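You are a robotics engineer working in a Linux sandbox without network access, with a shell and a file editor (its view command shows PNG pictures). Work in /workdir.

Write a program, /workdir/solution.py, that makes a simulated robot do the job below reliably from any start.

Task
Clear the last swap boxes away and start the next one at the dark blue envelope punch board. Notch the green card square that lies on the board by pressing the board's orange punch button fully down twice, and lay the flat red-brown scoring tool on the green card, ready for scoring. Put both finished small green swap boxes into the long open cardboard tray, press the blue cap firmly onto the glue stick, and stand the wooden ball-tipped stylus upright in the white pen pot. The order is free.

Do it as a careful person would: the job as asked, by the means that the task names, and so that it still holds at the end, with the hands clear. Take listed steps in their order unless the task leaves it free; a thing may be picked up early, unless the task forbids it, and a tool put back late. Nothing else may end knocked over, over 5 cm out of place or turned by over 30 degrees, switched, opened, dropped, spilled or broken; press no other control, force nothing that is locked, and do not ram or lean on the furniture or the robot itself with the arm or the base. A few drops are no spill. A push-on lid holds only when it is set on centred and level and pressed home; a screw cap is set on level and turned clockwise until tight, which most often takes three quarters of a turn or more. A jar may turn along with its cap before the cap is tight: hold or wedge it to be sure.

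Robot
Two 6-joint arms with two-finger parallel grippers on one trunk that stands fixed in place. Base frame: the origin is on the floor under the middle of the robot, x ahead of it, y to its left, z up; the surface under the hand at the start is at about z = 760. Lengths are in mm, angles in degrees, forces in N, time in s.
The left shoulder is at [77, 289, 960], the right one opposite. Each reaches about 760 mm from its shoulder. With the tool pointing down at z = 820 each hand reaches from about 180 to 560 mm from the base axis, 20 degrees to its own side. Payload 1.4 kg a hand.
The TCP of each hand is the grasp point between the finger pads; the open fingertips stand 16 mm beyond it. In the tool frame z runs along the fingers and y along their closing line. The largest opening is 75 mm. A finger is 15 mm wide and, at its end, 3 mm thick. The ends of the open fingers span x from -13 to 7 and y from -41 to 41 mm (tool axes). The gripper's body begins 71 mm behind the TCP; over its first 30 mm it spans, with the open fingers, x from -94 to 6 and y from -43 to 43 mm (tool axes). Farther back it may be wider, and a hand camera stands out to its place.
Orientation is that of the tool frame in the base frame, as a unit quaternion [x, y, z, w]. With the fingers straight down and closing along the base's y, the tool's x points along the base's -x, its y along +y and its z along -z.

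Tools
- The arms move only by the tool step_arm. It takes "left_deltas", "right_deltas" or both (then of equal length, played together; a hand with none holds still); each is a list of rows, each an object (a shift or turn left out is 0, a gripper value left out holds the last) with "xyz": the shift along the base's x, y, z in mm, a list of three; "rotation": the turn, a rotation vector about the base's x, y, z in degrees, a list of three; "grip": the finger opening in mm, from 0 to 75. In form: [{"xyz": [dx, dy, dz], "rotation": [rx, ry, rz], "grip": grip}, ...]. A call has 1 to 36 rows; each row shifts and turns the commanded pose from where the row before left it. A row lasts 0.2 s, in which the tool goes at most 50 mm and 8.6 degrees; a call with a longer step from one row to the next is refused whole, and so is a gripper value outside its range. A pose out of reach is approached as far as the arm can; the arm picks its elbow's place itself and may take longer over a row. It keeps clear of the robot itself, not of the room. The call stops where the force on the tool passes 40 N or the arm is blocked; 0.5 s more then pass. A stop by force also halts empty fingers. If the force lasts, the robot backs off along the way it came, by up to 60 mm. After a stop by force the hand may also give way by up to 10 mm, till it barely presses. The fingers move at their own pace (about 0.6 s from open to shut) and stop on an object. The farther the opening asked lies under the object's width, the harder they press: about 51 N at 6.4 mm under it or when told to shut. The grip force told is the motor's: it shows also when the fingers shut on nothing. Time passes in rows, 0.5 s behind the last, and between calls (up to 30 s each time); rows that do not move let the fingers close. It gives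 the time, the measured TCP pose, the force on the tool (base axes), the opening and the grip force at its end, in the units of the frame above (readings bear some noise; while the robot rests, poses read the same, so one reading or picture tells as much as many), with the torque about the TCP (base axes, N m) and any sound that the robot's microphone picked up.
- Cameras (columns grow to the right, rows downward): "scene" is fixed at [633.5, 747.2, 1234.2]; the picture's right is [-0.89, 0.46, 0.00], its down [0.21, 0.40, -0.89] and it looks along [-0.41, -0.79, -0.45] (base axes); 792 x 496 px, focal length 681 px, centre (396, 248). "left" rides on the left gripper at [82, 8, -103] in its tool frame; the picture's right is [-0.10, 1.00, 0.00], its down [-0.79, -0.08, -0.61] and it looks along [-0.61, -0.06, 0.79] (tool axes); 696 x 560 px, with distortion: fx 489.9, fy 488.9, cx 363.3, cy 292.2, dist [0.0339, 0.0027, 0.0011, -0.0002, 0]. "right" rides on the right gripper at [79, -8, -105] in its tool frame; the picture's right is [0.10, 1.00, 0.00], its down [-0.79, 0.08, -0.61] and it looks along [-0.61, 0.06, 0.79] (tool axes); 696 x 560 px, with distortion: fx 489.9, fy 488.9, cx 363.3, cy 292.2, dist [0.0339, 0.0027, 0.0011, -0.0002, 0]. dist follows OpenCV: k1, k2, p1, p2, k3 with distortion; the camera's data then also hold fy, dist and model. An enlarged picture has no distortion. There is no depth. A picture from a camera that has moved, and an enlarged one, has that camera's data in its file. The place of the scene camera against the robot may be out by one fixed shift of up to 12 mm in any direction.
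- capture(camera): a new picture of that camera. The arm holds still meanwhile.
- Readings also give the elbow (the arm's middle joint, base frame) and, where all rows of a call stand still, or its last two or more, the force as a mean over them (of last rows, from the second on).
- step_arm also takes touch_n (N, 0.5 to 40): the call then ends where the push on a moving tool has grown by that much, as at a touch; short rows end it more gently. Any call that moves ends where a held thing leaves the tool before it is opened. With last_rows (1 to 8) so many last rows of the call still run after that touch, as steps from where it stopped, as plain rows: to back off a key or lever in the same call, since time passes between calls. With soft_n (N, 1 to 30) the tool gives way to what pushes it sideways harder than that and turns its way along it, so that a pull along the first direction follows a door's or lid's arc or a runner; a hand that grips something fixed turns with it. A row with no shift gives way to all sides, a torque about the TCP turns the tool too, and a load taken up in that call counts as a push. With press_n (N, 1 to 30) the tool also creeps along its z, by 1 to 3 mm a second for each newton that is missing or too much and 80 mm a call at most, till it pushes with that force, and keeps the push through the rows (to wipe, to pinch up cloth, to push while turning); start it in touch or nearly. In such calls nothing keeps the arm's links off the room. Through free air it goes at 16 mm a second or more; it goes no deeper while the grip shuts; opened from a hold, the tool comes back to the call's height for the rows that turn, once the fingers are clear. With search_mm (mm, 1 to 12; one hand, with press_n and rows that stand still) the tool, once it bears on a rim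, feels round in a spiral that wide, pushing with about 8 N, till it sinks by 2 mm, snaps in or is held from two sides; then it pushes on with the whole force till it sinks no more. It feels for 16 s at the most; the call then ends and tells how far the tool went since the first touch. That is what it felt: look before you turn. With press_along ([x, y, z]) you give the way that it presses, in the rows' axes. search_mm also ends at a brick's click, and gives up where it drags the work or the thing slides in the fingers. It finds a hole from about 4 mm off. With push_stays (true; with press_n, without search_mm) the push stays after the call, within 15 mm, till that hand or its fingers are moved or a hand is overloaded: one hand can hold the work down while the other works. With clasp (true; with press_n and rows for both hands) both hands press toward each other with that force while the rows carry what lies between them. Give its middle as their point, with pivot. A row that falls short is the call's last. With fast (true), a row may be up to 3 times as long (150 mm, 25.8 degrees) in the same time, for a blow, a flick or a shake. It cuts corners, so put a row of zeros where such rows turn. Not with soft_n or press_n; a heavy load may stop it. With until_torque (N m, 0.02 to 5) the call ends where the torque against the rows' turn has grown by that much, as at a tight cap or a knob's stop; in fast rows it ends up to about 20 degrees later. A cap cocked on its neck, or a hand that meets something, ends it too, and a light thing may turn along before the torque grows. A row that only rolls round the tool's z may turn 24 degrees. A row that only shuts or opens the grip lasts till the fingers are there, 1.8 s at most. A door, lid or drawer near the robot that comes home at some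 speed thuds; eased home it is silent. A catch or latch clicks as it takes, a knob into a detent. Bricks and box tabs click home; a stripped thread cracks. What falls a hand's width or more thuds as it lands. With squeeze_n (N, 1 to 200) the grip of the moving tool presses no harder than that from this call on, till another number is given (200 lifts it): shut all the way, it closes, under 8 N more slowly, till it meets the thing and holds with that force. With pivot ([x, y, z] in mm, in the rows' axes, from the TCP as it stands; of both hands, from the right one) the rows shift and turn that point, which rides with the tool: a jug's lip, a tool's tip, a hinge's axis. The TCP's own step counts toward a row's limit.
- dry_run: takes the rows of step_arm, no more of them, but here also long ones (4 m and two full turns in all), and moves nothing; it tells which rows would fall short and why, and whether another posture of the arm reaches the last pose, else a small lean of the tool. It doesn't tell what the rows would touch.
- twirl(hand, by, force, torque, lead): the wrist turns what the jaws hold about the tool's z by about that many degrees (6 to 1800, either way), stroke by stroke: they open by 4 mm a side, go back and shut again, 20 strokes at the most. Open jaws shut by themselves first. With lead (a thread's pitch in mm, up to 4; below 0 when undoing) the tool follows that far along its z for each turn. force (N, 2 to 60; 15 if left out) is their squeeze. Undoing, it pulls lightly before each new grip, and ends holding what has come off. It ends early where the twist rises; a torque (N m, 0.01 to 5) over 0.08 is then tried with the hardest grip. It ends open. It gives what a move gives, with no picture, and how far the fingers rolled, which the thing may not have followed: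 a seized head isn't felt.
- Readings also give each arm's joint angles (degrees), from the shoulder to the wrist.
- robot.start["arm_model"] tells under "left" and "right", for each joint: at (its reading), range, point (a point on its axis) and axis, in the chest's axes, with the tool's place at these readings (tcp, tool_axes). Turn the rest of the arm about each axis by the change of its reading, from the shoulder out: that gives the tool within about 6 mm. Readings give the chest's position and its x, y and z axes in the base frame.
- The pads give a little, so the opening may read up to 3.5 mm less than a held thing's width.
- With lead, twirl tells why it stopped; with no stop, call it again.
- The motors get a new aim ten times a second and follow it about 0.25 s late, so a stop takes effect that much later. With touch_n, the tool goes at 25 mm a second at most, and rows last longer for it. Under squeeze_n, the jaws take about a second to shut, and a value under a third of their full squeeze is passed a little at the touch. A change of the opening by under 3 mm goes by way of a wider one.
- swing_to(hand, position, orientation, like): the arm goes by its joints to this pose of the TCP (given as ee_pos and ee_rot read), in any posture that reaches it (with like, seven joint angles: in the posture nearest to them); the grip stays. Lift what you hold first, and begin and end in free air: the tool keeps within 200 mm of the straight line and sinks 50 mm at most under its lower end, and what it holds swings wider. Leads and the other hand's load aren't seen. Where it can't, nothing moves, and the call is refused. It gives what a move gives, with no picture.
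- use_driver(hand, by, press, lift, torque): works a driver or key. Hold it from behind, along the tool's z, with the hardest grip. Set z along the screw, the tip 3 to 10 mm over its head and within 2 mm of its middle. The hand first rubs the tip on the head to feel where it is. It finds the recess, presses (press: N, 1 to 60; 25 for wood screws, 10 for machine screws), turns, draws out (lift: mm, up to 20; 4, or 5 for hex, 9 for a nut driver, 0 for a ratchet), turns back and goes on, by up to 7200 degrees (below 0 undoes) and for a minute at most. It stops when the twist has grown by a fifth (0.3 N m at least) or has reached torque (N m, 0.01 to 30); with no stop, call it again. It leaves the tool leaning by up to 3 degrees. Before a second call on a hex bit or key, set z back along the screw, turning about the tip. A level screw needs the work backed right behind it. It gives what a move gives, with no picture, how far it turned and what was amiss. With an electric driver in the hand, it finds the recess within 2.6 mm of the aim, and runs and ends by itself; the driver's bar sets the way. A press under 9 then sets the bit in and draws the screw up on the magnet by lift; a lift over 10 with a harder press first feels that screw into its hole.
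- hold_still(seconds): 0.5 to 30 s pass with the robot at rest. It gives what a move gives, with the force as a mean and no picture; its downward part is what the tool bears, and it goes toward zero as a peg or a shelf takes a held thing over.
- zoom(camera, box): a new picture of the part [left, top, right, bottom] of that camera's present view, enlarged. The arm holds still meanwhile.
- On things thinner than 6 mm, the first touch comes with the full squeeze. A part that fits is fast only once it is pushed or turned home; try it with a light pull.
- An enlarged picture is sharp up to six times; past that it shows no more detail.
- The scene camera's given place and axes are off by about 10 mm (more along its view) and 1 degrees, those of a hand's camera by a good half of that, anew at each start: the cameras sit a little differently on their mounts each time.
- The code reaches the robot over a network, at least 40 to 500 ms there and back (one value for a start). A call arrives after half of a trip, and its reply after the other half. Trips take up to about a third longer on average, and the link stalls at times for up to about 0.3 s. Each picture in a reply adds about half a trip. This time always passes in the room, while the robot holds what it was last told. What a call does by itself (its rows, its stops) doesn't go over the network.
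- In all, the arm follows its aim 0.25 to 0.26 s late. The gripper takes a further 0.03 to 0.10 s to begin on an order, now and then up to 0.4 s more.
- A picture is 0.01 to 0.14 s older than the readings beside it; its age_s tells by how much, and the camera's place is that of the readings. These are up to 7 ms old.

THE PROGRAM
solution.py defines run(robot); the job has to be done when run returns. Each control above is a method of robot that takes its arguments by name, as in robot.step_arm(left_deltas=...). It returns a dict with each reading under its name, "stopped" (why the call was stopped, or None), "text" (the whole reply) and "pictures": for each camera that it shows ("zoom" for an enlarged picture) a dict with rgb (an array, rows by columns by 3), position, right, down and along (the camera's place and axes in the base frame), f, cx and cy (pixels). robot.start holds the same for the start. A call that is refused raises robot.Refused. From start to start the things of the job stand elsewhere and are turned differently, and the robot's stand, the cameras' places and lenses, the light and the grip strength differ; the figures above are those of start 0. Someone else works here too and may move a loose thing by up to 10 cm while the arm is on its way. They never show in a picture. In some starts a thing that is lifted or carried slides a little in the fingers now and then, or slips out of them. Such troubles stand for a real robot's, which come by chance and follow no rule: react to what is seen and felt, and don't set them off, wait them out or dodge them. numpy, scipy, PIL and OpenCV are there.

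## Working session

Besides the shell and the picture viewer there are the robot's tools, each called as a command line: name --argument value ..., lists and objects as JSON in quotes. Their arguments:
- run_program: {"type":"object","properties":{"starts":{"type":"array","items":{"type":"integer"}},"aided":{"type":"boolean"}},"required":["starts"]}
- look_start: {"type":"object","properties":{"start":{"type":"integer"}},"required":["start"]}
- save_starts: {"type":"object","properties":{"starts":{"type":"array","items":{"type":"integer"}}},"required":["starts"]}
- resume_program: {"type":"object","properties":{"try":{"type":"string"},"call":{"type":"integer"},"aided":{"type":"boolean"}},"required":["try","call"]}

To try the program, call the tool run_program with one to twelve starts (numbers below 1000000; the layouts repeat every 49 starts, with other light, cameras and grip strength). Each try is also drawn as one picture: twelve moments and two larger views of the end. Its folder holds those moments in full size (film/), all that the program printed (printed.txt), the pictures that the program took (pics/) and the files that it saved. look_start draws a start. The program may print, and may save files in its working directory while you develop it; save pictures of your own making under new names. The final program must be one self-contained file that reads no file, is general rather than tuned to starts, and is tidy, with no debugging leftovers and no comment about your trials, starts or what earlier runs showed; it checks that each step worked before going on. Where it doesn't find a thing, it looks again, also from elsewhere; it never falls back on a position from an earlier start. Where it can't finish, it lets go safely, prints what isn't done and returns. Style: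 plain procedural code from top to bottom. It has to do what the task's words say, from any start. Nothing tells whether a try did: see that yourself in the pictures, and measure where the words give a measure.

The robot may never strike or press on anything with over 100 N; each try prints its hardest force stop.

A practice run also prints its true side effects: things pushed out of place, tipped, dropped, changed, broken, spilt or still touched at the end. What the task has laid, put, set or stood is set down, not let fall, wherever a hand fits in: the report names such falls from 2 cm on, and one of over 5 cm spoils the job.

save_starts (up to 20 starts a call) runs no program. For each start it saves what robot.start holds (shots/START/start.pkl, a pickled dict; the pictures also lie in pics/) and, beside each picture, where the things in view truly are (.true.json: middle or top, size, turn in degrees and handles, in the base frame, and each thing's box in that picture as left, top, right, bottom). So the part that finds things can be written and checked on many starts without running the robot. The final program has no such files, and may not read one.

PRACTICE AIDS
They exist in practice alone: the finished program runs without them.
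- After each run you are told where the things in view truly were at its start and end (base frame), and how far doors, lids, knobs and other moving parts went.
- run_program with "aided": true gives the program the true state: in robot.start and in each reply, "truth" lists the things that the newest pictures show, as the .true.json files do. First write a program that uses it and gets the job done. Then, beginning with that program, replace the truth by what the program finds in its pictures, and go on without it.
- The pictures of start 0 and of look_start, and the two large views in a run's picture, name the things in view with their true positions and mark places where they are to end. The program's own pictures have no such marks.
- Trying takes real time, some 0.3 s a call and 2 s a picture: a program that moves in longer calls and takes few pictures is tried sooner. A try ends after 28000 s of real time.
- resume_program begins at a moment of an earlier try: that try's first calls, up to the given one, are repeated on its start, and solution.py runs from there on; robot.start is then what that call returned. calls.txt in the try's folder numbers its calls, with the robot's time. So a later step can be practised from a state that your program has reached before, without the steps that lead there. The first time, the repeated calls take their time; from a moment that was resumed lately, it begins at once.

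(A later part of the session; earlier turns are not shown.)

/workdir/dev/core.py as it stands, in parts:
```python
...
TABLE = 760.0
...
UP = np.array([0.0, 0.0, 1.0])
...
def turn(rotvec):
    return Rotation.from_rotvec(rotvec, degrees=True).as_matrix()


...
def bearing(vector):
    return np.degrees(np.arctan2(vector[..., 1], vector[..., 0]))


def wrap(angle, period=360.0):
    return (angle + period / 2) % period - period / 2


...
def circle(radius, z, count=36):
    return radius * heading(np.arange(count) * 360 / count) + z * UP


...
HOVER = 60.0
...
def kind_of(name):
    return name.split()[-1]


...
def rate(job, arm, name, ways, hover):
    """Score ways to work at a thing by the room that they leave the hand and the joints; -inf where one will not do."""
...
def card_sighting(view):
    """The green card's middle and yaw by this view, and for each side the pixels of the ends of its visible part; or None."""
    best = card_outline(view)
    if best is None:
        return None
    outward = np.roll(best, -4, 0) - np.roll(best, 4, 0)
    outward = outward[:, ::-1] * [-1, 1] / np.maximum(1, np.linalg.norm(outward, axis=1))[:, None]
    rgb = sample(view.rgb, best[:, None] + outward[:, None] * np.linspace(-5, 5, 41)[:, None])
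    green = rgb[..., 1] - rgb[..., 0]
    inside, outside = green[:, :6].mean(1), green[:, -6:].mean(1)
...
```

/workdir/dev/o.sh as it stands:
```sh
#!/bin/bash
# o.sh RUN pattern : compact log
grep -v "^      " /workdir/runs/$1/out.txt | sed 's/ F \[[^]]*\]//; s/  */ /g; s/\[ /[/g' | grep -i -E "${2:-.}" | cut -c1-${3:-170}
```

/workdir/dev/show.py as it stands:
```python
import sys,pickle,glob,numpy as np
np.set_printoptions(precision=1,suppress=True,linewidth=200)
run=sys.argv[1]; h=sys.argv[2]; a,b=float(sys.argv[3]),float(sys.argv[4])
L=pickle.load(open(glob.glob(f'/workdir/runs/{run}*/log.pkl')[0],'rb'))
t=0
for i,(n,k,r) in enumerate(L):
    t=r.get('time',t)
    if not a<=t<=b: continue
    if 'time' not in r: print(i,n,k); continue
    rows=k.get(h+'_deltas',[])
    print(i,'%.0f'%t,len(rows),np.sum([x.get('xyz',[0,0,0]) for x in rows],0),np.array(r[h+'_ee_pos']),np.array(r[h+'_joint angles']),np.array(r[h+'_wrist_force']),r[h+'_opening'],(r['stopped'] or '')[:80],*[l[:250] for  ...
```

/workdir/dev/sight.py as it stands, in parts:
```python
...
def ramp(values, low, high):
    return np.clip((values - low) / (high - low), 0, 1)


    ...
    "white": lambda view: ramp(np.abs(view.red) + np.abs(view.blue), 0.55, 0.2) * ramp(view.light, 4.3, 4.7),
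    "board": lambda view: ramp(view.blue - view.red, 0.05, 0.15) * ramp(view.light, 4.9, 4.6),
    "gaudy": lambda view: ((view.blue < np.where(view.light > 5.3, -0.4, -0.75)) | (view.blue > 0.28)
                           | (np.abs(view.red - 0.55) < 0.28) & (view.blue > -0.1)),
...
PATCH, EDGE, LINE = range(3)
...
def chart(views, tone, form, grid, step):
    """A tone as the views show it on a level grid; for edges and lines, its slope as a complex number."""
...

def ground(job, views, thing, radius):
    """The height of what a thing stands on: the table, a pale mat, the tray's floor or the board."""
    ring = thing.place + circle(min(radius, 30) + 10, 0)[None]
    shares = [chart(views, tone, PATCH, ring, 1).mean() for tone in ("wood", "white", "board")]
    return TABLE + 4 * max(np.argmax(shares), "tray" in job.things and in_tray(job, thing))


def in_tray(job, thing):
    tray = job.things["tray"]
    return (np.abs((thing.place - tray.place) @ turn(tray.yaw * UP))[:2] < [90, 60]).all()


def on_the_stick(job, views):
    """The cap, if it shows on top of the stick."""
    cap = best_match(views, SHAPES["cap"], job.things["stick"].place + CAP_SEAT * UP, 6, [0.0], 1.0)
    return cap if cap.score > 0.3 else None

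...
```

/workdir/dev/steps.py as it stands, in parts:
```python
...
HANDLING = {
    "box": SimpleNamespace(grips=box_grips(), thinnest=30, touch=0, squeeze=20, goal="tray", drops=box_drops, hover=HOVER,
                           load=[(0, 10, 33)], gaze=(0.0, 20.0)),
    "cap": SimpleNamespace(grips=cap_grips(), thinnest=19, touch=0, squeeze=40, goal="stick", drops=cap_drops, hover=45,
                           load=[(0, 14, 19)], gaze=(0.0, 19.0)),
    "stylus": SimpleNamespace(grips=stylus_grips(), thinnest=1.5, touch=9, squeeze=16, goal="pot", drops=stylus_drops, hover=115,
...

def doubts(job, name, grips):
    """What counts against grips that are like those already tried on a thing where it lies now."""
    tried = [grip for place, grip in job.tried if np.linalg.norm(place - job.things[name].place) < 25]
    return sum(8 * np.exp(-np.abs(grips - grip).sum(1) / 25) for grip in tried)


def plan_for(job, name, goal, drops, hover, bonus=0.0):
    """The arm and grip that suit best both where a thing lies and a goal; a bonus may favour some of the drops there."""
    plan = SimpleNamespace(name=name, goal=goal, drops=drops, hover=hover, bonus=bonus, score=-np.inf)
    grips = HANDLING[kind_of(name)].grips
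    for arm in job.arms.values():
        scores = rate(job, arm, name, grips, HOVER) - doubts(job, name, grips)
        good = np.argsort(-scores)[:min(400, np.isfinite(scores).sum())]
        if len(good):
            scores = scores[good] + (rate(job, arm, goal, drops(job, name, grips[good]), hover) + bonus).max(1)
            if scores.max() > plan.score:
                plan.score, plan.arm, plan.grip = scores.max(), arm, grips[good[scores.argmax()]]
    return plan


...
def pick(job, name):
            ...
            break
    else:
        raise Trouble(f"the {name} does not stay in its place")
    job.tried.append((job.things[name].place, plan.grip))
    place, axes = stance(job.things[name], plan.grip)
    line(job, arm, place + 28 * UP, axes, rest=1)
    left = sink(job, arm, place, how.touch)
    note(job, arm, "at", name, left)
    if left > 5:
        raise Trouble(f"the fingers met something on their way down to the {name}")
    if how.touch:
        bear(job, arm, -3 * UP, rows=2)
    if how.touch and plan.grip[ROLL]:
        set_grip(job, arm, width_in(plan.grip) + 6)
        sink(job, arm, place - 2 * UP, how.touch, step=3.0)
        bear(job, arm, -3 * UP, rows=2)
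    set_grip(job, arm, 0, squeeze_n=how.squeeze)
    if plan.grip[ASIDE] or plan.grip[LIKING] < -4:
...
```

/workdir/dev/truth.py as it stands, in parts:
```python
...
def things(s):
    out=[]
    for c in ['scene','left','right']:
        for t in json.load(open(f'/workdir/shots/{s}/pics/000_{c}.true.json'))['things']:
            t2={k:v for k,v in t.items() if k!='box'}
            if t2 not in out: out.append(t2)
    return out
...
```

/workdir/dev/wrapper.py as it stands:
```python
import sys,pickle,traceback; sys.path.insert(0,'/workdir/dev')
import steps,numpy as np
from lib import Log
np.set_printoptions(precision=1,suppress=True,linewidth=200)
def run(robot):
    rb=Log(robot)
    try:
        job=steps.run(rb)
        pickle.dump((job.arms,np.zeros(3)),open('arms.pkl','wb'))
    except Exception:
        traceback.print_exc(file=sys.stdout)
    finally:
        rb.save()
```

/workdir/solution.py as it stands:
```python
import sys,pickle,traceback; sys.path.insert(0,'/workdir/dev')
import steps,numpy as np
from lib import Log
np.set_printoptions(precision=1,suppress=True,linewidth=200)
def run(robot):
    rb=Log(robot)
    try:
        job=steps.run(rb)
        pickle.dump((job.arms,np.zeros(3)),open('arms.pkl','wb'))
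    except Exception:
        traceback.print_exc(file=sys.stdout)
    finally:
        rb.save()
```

```bash
cd /workdir; sed -n 322,395p dev/core.py
```

```text
    A lead that is left beyond what friction explains is an error of the reckoning, and is dropped.
    """
    lags = [np.clip(arm.lead, -FRICTION, FRICTION)]
    for step in np.diff(np.vstack([joints_now(job, arm), path]), axis=0):
        lags.append(np.clip(lags[-1] + 2 * step, -FRICTION, FRICTION))
    drive(job, arm, path + lags[1:], **options)
    arm.lead = np.clip(arm.lead, -MOST_LEAD, MOST_LEAD)


def push(job, arm, shift, pace=5.0, **options):
    """Shift the commanded pose, whether or not the hand can follow."""
    aim = joints_now(job, arm) + arm.lead
    place, axes = forward(arm, aim)[:2]
    count = int(np.linalg.norm(shift) / pace) + 1
    places = place + np.arange(1, count + 1)[:, None] / count * shift
    drive(job, arm, inverse(arm, places, np.tile(axes, (count, 1, 1)), np.tile(aim, (count, 1)))[0], **options)


def bear(job, arm, force, rows=4, **options):
    """Command the joints as far beyond where they stand as it takes to press with this force."""
    q = joints_now(job, arm)
    tcp, _, points, axes = forward(arm, q)
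    lead = np.degrees(np.cross(axes, tcp - points) @ force / 1000 / STIFFNESS)
    drive(job, arm, q + np.linspace(arm.lead, lead, rows + 1)[1:], **options)


def press(job, arm, force, rest):
    """Bear on something that is meant to resist, so that a stop of the call is no trouble."""
    with suppress(Trouble):
        bear(job, arm, force, rest=rest)


def set_grip(job, arm, opening, **options):
    aim = joints_now(job, arm) + arm.lead
    stopped = send(job, arm, [{"grip": float(opening)}, {}], **options)
    arm.lead = np.zeros(6) if stopped else aim - joints_now(job, arm)
    if stopped:
        raise Trouble(stopped)


def eased(count):
    """Shares of a way for count rows, with a gentle start and end."""
    speed = np.minimum(1, np.minimum(np.arange(1, count + 1), np.arange(count, 0, -1)) / 2.5)
    return np.cumsum(speed)[:, None] / speed.sum()


def row_count(length, pace):
    return int(np.ceil(length / pace + 1.6)) if length > 0.4 * pace else 1


def paced(arm, path, pace=32.0):
    """A path of joint readings, cut into rows of a length that the arm can follow."""
    places, axes = forward(arm, path)[:2]
    steps = np.maximum(np.linalg.norm(np.diff(places, axis=0), axis=1),
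                       5 * np.linalg.norm(rotvec(axes[1:] @ np.swapaxes(axes[:-1], 1, 2)), axis=1))
    way = np.r_[0, np.cumsum(steps + 1e-6)]
    shares = eased(row_count(way[-1], pace))[:, 0]
    return np.column_stack([np.interp(shares * way[-1], way, angles) for angles in path.T])


def swing(job, arm, place, axes, **options):
    """Go to a true pose by the joints, in an arc that is high enough to clear what stands on the table."""
    end, short = joints_for(arm, place, axes)
    if short > 2:
        raise Trouble("out of reach")
    start, share = joints_now(job, arm), np.linspace(0, 1, 41)[:, None]
    bounds = np.min([start, end, arm.limits[:, 0] + 8], 0), np.max([start, end, arm.limits[:, 1] - 8], 0)
    arc, opening = np.minimum(1, 5 * np.minimum(share, 1 - share)), max(job.now[arm.hand + "_opening"], options.get("grip", 0))
    best, most = None, -np.inf
    for rise, unfold in ((0, 0), (4, 0), (8, 0), (0, 12), (14, 0), (0, 25), (22, 0), (12, 25), (32, 0)):
        along = share if rise < 8 else np.clip(1.25 * share - 0.125, 0, 1)
        bulge = rise * np.array([0, -1, -0.3, 1, 0, 0]) + unfold * np.array([0, 0.6, -1, 0.4, 0, 0])
        path = np.clip(start + along * (end - start) + arc * bulge, *bounds)
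        room = np.minimum(clearance(job, arm, *true_pose(arm, path), opening), 3 * off_stand(arm, path) + 5)
```

View /workdir/runs/055_start156/film/07_439s.png

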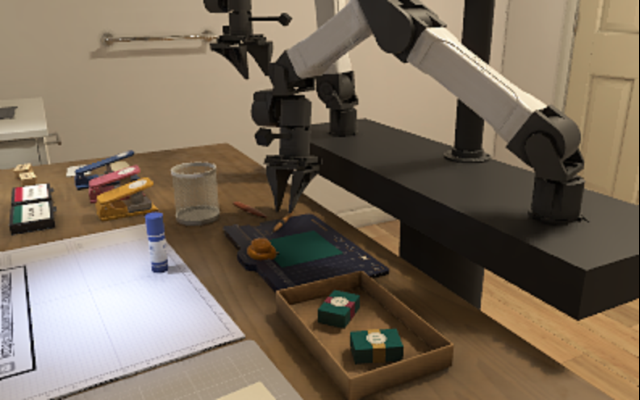

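```bash
cd /workdir; cat dev/truth.py | head -40; python - <<'E'
import sys; sys.path.insert(0,'dev')
import numpy as np, json, glob
from truth import things
for s in (0,3,9,17,22,30):
    t=things(s)
    for k,v in t.items():
        if any(w in k for w in ('board','card','button')): print(s,k,{a:b for a,b in v.items() if a not in('box',)})
E
```

```text
import json,glob,pickle,numpy as np
def things(s):
    out=[]
    for c in ['scene','left','right']:
        for t in json.load(open(f'/workdir/shots/{s}/pics/000_{c}.true.json'))['things']:
            t2={k:v for k,v in t.items() if k!='box'}
            if t2 not in out: out.append(t2)
    return out
if __name__=='__main__':
  from collections import defaultdict
  D=defaultdict(list)
  for s in range(39):
    for t in things(s):
        if 'centre' in t: D[t['name']].append((s,t))
  for n,l in D.items():
    print(n,len(l))
    if n in ('swap box','glue stick','glue stick cap','scoring tool','ball stylus','pen pot','envelope punch board','cardboard tray','orange punch button'):
        print('   ', ' | '.join(f"{s}:{int(t['centre'][0])},{int(t['centre'][1])},{int(t['centre'][2])} {int(t.get('yaw',0))}" for s,t in l))
        print('   sizes', set(tuple(t.get('size',[])) for s,t in l))Traceback (most recent call last):
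  File "<stdin>", line 6, in <module>
AttributeError: 'list' object has no attribute 'items'
```

```bash
cd /workdir; cat dev/t_stock.py | head -60; cat dev/pics.py; ls -la dev/sv | head; df -h . | tail -1
```

```text
import sys; sys.path.insert(0,'/workdir/dev')
from data import *
from sight import *
import sight,time
for run in RUNS[int(sys.argv[1])::int(sys.argv[2])]:
    A=get(run)
    for k,V in enumerate((A[18:28],A[-10:])):
        job=SimpleNamespace(held=None); t0=time.time(); out=[]
        take_stock(job,V)
        if k==0: job.arms={v.arm.hand:v.arm for v in V}; pickle.dump(job,open(f'/workdir/ds/job_{run}.pk','wb'))
        for n,f in job.things.items():
            T=[t for v in V for m,t in v.things if m==kind_of(n)]
            t=min(T,key=lambda x:np.linalg.norm(x.place-f.place)) if T else None
            e=np.linalg.norm((f.place-t.place)[:2]) if t else 999; dz=f.place[2]-t.place[2] if t else 0; dy=wrap(f.yaw-t.yaw,SHAPES[kind_of(n)].period or 1e-9) if t else 0
            if f is job.things.get('pot') and n!='pot': out.append('INPOT'); continue
            out.append('%s %.2f'%(n[:3],f.score)+(' e%.0f'%e)*int(e>5)+(' dz%.0f'%dz)*int(abs(dz)>1)+(' dy%.0f'%dy)*int(abs(dy)>3))
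        print(run[2:].replace('_start','_'),*out,'MISSING '*(len(job.things)<10),len(job.clutter),'%.0fs'%(time.time()-t0),sep='|')
"""pics.py RUN t0 t1 out [scale]: montage of the pictures taken between two robot times"""
import sys,pickle,numpy as np,cv2
L=pickle.load(open(f'/workdir/runs/{sys.argv[1]}/log.pkl','rb')); a,b=map(float,sys.argv[2:4]); t=0; ims=[]; sc=float(sys.argv[5]) if len(sys.argv)>5 else 0.8
for i,(n,k,r) in enumerate(L):
    t=r.get('time',t)
    if a<=t<=b and i:
        for c,p in r['pictures'].items():
            im=cv2.resize(np.ascontiguousarray(p['rgb']),(int(696*sc),int(560*sc)),interpolation=cv2.INTER_AREA); cv2.putText(im,'%d t%.0f %s'%(i,t,c),(5,20),0,0.6,(255,255,0),2); ims.append(im)
cols=min(len(ims),3 if sc>0.6 else 4); ims+=[0*ims[0]]*(-len(ims)%cols)
cv2.imwrite('/workdir/view/'+sys.argv[4],np.vstack([np.hstack(ims[i:i+cols]) for i in range(0,len(ims),cols)])[...,::-1]); print(len(ims))
total 353552
drwxr-xr-x 2 agent agent     4096 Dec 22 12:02 .
drwxr-xr-x 4 agent agent     4096 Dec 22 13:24 ..
-rw-r--r-- 1 agent agent 15602433 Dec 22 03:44 033_start1.pkl
-rw-r--r-- 1 agent agent 15602433 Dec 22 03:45 033_start2.pkl
-rw-r--r-- 1 agent agent 15602433 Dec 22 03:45 033_start31.pkl
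-rw-r--r-- 1 agent agent 15602433 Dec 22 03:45 033_start38.pkl
-rw-r--r-- 1 agent agent 15602433 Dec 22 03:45 036_start3.pkl
-rw-r--r-- 1 agent agent 15602433 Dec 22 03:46 036_start5.pkl
-rw-r--r-- 1 agent agent 15602433 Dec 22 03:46 036_start51.pkl
/dev/vda        252G  4.5G   77G   6% /
```

```bash
cd /workdir; python - <<'E'
import sys; sys.path.insert(0,'dev')
import numpy as np, json, glob
from truth import things
from core import *
for s in (0,3,9):
    for v in things(s):
        if any(w in v['name'] for w in ('board','card','button')): print(s,v)
for s in range(39):
    T={v['name']:v for v in things(s) if 'centre' in v}
    try:
        b=T['envelope punch board']; u=T['orange punch button']; c=[v for k,v in T.items() if 'green card' in k][0]
    except Exception as e: continue
    r=bearing(np.subtract(u['centre'],c['centre']))
    print(s, (np.subtract(b['centre'],c['centre'])@turn(r*UP)).round(), (np.subtract(u['centre'],c['centre'])@turn(r*UP)).round(), round(wrap(r-b['yaw'])), round(wrap(r-c['yaw'])), end=' | ')
E
```

```text
0 {'name': 'orange punch button', 'centre': [399.0, 0.0, 787.0], 'moves': 'slides', 'axis': [0.0, 0.0, -1.0], 'now': -0.0, 'shut_open': [0.0, 8.0]}
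0 {'name': 'cardboard tray', 'top': [340.0, 325.0, 764.0], 'size': [194.0, 124.0], 'yaw': 2.0}
0 {'name': 'card square', 'centre': [335.0, 0.0, 768.0], 'corners': [[388.0, -52.0, 769.0], [387.0, 52.0, 769.0], [282.0, 52.0, 769.0], [283.0, -52.0, 769.0]], 'top_z': 769.0}
0 {'name': 'envelope punch board', 'centre': [341.0, -1.0, 771.0], 'size': [268.0, 186.0, 22.0], 'yaw': -90.0, 'tilt': 0, 'foot_top_z': [760.0, 782.0]}
0 {'name': 'cardboard tray', 'centre': [340.0, 325.0, 774.0], 'size': [200.0, 130.0, 28.0], 'yaw': 2.0, 'tilt': 0, 'foot_top_z': [760.0, 788.0]}
3 {'name': 'orange punch button', 'centre': [399.0, 50.0, 787.0], 'moves': 'slides', 'axis': [0.0, 0.0, -1.0], 'now': -0.0, 'shut_open': [0.0, 8.0]}
3 {'name': 'cardboard tray', 'top': [354.0, 415.0, 764.0], 'size': [194.0, 124.0], 'yaw': -91.0}
3 {'name': 'card square', 'centre': [335.0, 50.0, 768.0], 'corners': [[388.0, -3.0, 769.0], [388.0, 102.0, 769.0], [283.0, 102.0, 769.0], [283.0, -3.0, 769.0]], 'top_z': 769.0}
3 {'name': 'envelope punch board', 'centre': [341.0, 49.0, 771.0], 'size': [268.0, 186.0, 22.0], 'yaw': -90.0, 'tilt': 0, 'foot_top_z': [760.0, 782.0]}
3 {'name': 'cardboard tray', 'centre': [354.0, 415.0, 774.0], 'size': [200.0, 130.0, 28.0], 'yaw': -91.0, 'tilt': 0, 'foot_top_z': [760.0, 788.0]}
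3 {'name': 'card square', 'centre': [554.0, 386.0, 763.0], 'corners': [[613.0, 340.0, 763.0], [600.0, 444.0, 763.0], [496.0, 431.0, 763.0], [509.0, 327.0, 763.0]], 'top_z': 763.0}
9 {'name': 'orange punch button', 'centre': [399.0, 50.0, 787.0], 'moves': 'slides', 'axis': [0.0, 0.0, -1.0], 'now': -0.0, 'shut_open': [0.0, 8.0]}
9 {'name': 'cardboard tray', 'top': [373.0, 297.0, 764.0], 'size': [194.0, 124.0], 'yaw': -91.0}
9 {'name': 'card square', 'centre': [335.0, 50.0, 768.0], 'corners': [[388.0, -3.0, 769.0], [388.0, 102.0, 769.0], [283.0, 102.0, 769.0], [283.0, -3.0, 769.0]], 'top_z': 769.0}
9 {'name': 'envelope punch board', 'centre': [341.0, 49.0, 771.0], 'size': [268.0, 186.0, 22.0], 'yaw': -90.0, 'tilt': 0, 'foot_top_z': [760.0, 782.0]}
9 {'name': 'cardboard tray', 'centre': [373.0, 297.0, 774.0], 'size': [200.0, 130.0, 28.0], 'yaw': -91.0, 'tilt': 0, 'foot_top_z': [760.0, 788.0]}
```

```bash
cd /workdir; (ulimit -v 3400000; timeout 120 python dev/pics.py 055_start156 382 404 s156.png 0.7)
```

```text
6
```

View /workdir/view/s156.png

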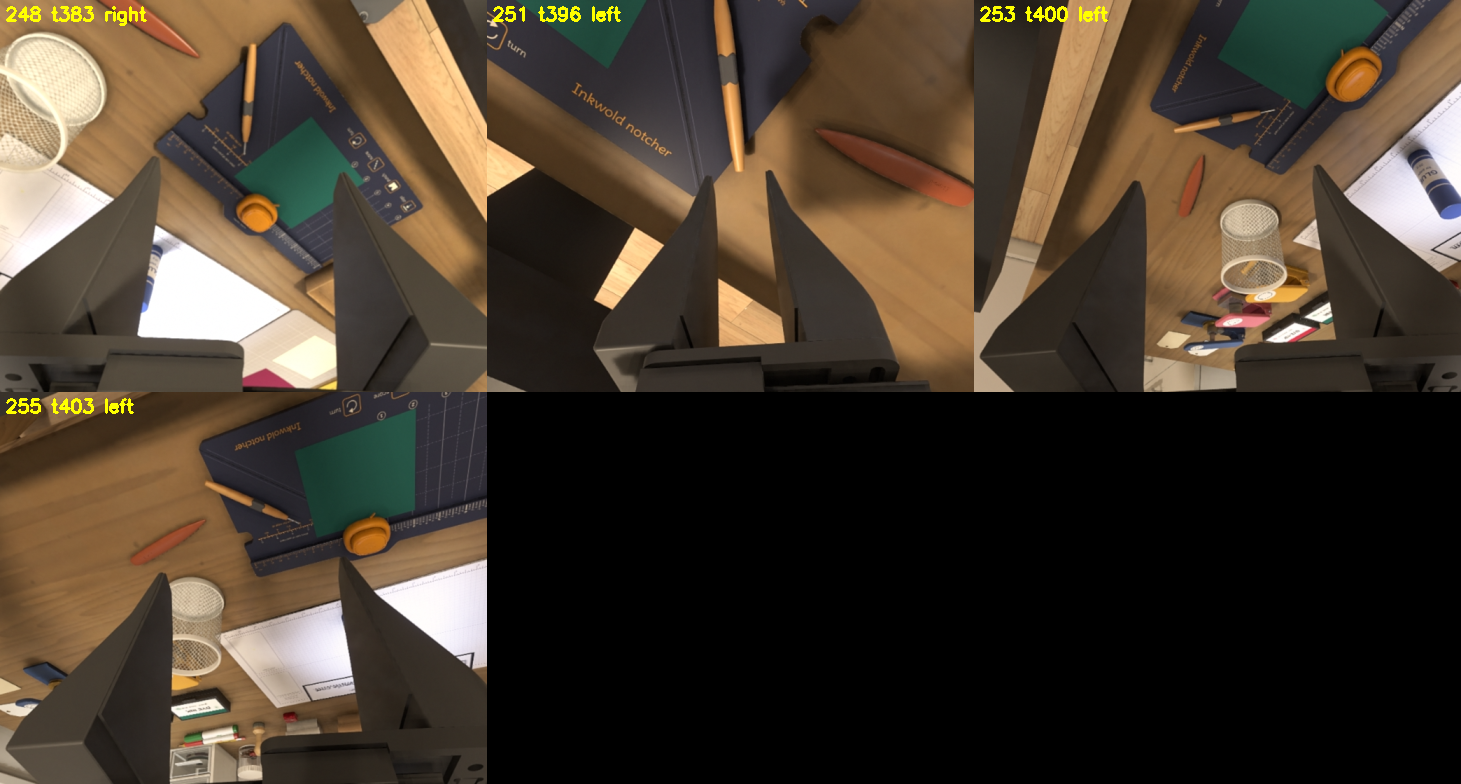

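```bash
cd /workdir; cp dev/sight.py dev/sight_c10.py; cp dev/steps.py dev/steps_c10.py; cp dev/core.py dev/core_c10.py; python - <<'E'
import re
p='dev/sight.py'; s=open(p).read()
old=s[s.index('def ground('):s.index('def in_tray(')]
new='''def ground(job, views, thing, radius):
    """The height of what a thing stands on: the board, the tray's floor, a pale mat or the table."""
    if {"card", "button"} <= job.things.keys() and on_the_board(job, thing):
        return TABLE + 8
    ring = thing.place + circle(min(radius, 30) + 10, 0)[None]
    wood, white = (chart(views, tone, PATCH, ring, 1).mean() for tone in ("wood", "white"))
    return TABLE + 4 * (white > wood or "tray" in job.things and in_tray(job, thing))


def on_the_board(job, thing):
    button = job.things["button"].place
    axes = turn(bearing(button - job.things["card"].place) * UP)
    return (np.abs((thing.place - button) @ axes + [62, 0, 0])[:2] < [88, 132]).all()


'''
s=s.replace(old,new)
s=s.replace('''    "board": lambda view: ramp(view.blue - view.red, 0.05, 0.15) * ramp(view.light, 4.9, 4.6),\n''','')
open(p,'w').write(s)
p='dev/steps.py'; s=open(p).read()
old=s[s.index('def doubts('):s.index('def plan_for(')]
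new='''def tried_here(job, name):
    """The grips that have been tried on a thing where it lies now."""
    return [grip for place, grip in job.tried if np.linalg.norm(place - job.things[name].place) < 25]


'''
s=s.replace(old,new)
s=s.replace('''    grips = HANDLING[kind_of(name)].grips
    for arm in job.arms.values():
        scores = rate(job, arm, name, grips, HOVER) - doubts(job, name, grips)
''','''    grips = HANDLING[kind_of(name)].grips
    doubts = sum(8 * np.exp(-np.abs(grips - grip).sum(1) / 25) for grip in tried_here(job, name))
    for arm in job.arms.values():
        scores = rate(job, arm, name, grips, HOVER) - doubts
''')
s=s.replace("    if left > 5:\n","    if left > min(3 + 2 * len(tried_here(job, name)), 9):\n")
open(p,'w').write(s)
E
grep -n '"board"' dev/sight.py dev/steps.py dev/core.py; bash dev/o.sh 055_start164 "tool|card|down|eased" 230 | tail -12
```

```text
370 r down -0.8263745971654544 [-38.8 0. 19. 0. 12. 0. 0. 23. 0. ] [294. 121.8 786.2] o 7.3 
371 r eased [293.9 122.3 787. ] o 7.3 
434 l down -4.284281809117715 [-37. 0. 17.2 180. -18. 0. 0. 23. 0. ] [401. -157.8 851.6] o 6.9 
435 l eased [401.5 -158. 852.8] o 6.9 
462 l sighted tool [288. -169. 760.] [2. 2. 0.] 1 0.81 [293. -148.3 835.1] o 33.8 
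474 l at tool -1.7964739124977314 [289.2 -167.1 776.9] o 34.4 
476 l shut tool [1.3 -0. 18.7 180. 20. 0. 0. 34. -0. ] [287.6 -164.7 776.8] o 14.1 
482 l sighted card [285. 50. 768.7] [-1.5 0. 0. ] -1 0.85 [154.9 31.4 1016. ] o 14.1 
490 l down -0.39842147425417807 [3.5 -0. 16.8 180. 20. 0. 0. 34. 0. ] [279.5 53.3 789.6] o 14.2 
491 l eased [277.1 56.1 788.5] o 14.2 
497 l sighted tool [291.3 33.2 768. ] [12.5 -20. -3.6] 1 0.90 [242.6 102.2 1021.2] o 74.9 
500 l sighted tool [289.8 32.2 768. ] [-1.5 -1. 0. ] -1 0.75 [232.3 50.8 1015.2] o 74.9 
```

```bash
cd /workdir; (ulimit -v 3400000; timeout 120 python dev/pics.py 055_start164 460 501 s164.png 0.6; timeout 120 python dev/show.py 055_start164 left 474 496 | cut -c1-200)
```

```text
4
321 475 2 [-7.3  5.2  0.7] [ 281.5 -175.7  784. ] [ 63.9  59.3   0.   60.1  46.   74.8 -51.1] [ 4.  -6.9  2.8] 34.1 
322 476 2 [0 0 0] [ 279.4 -173.2  783.5] [ 63.9  59.5   0.   59.8  46.9  74.6 -50.9] [-1.6  2.8  1.7] 14.1 
323 478 5 [ 5.5 -5.9 79.6] [ 280.4 -171.1  839.5] [ 63.7  56.1   0.   53.3  57.2  74.7 -51. ] [-1.1  3.7 -2.9] 14.1 
324 482 15 [-132.6  203.1  168.7] [ 151.8   24.8 1017.8] [68.8 12.1  0.  82.2 84.3 91.4 24.1] [ 2.1 -2.4  0.8] 14.1 
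325 capture {'camera': 'left'}
326 484 10 [ 124.2   19.4 -163.6] [274.6  46.6 854.7] [ 49.5  10.    0.  123.6  24.9  87.7  -6.9] [ 0.5 -2.7 -0.6] 14.2 
327 486 5 [ -0.3   2.  -52. ] [275.8  48.4 808.6] [ 49.1  16.2   0.  128.6  13.7  87.5  -7.4] [-0.7 -1.1  2. ] 14.2 
328 487 3 [-1.1 -2.9 -4. ] [275.6  47.3 803.5] [ 49.2  17.1   0.  128.7  12.7  87.5  -7.3] [-0.2  1.   1.6] 14.2 
329 488 2 [-0.1 -1.4 -4. ] [275.4  46.5 799.7] [ 49.3  17.8   0.  129.   11.7  87.5  -7.3] [0.9 0.2 2.3] 14.2 
330 489 2 [ 0.1 -0.8 -4. ] [275.7  45.7 795.7] [ 49.4  18.6   0.  129.   10.9  87.5  -7.3] [0.8 1.1 0.6] 14.2 
331 490 2 [-0.5 -0.5 -3. ] [275.2  45.2 793.3] [ 49.5  19.    0.  129.2  10.3  87.5  -7.2] [0.3 0.  2.1] 14.2 
332 491 2 [2.  3.4 4.1] [273.6  49.3 792. ] [ 49.3  18.9   0.  129.7  10.5  87.6  -7.2] [ 0.2  0.4 -2. ] 14.2 
333 493 2 [0 0 0] [273.6  49.3 792.3] [ 49.3  18.8   0.  129.7  10.5  87.5  -7.2] [ 1.3 -2.4 -0.5] 26.2 
334 494 6 [ 1.9  0.9 55.1] [275.3  49.5 843.9] [ 49.   11.1   0.  125.1  22.6  87.5  -7.4] [-0.5  0.  -2. ] 26.2 
```

View /workdir/view/s164.png

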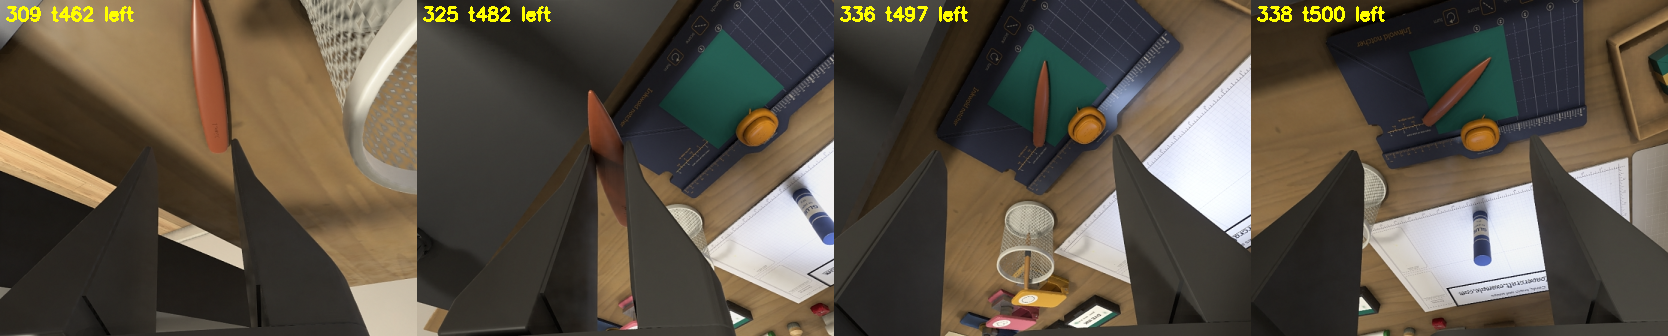

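```bash
cd /workdir; cp dev/wrapper.py solution.py; python -c "
import sys; sys.path.insert(0,'dev'); import steps"
```

```text
(no output)
```

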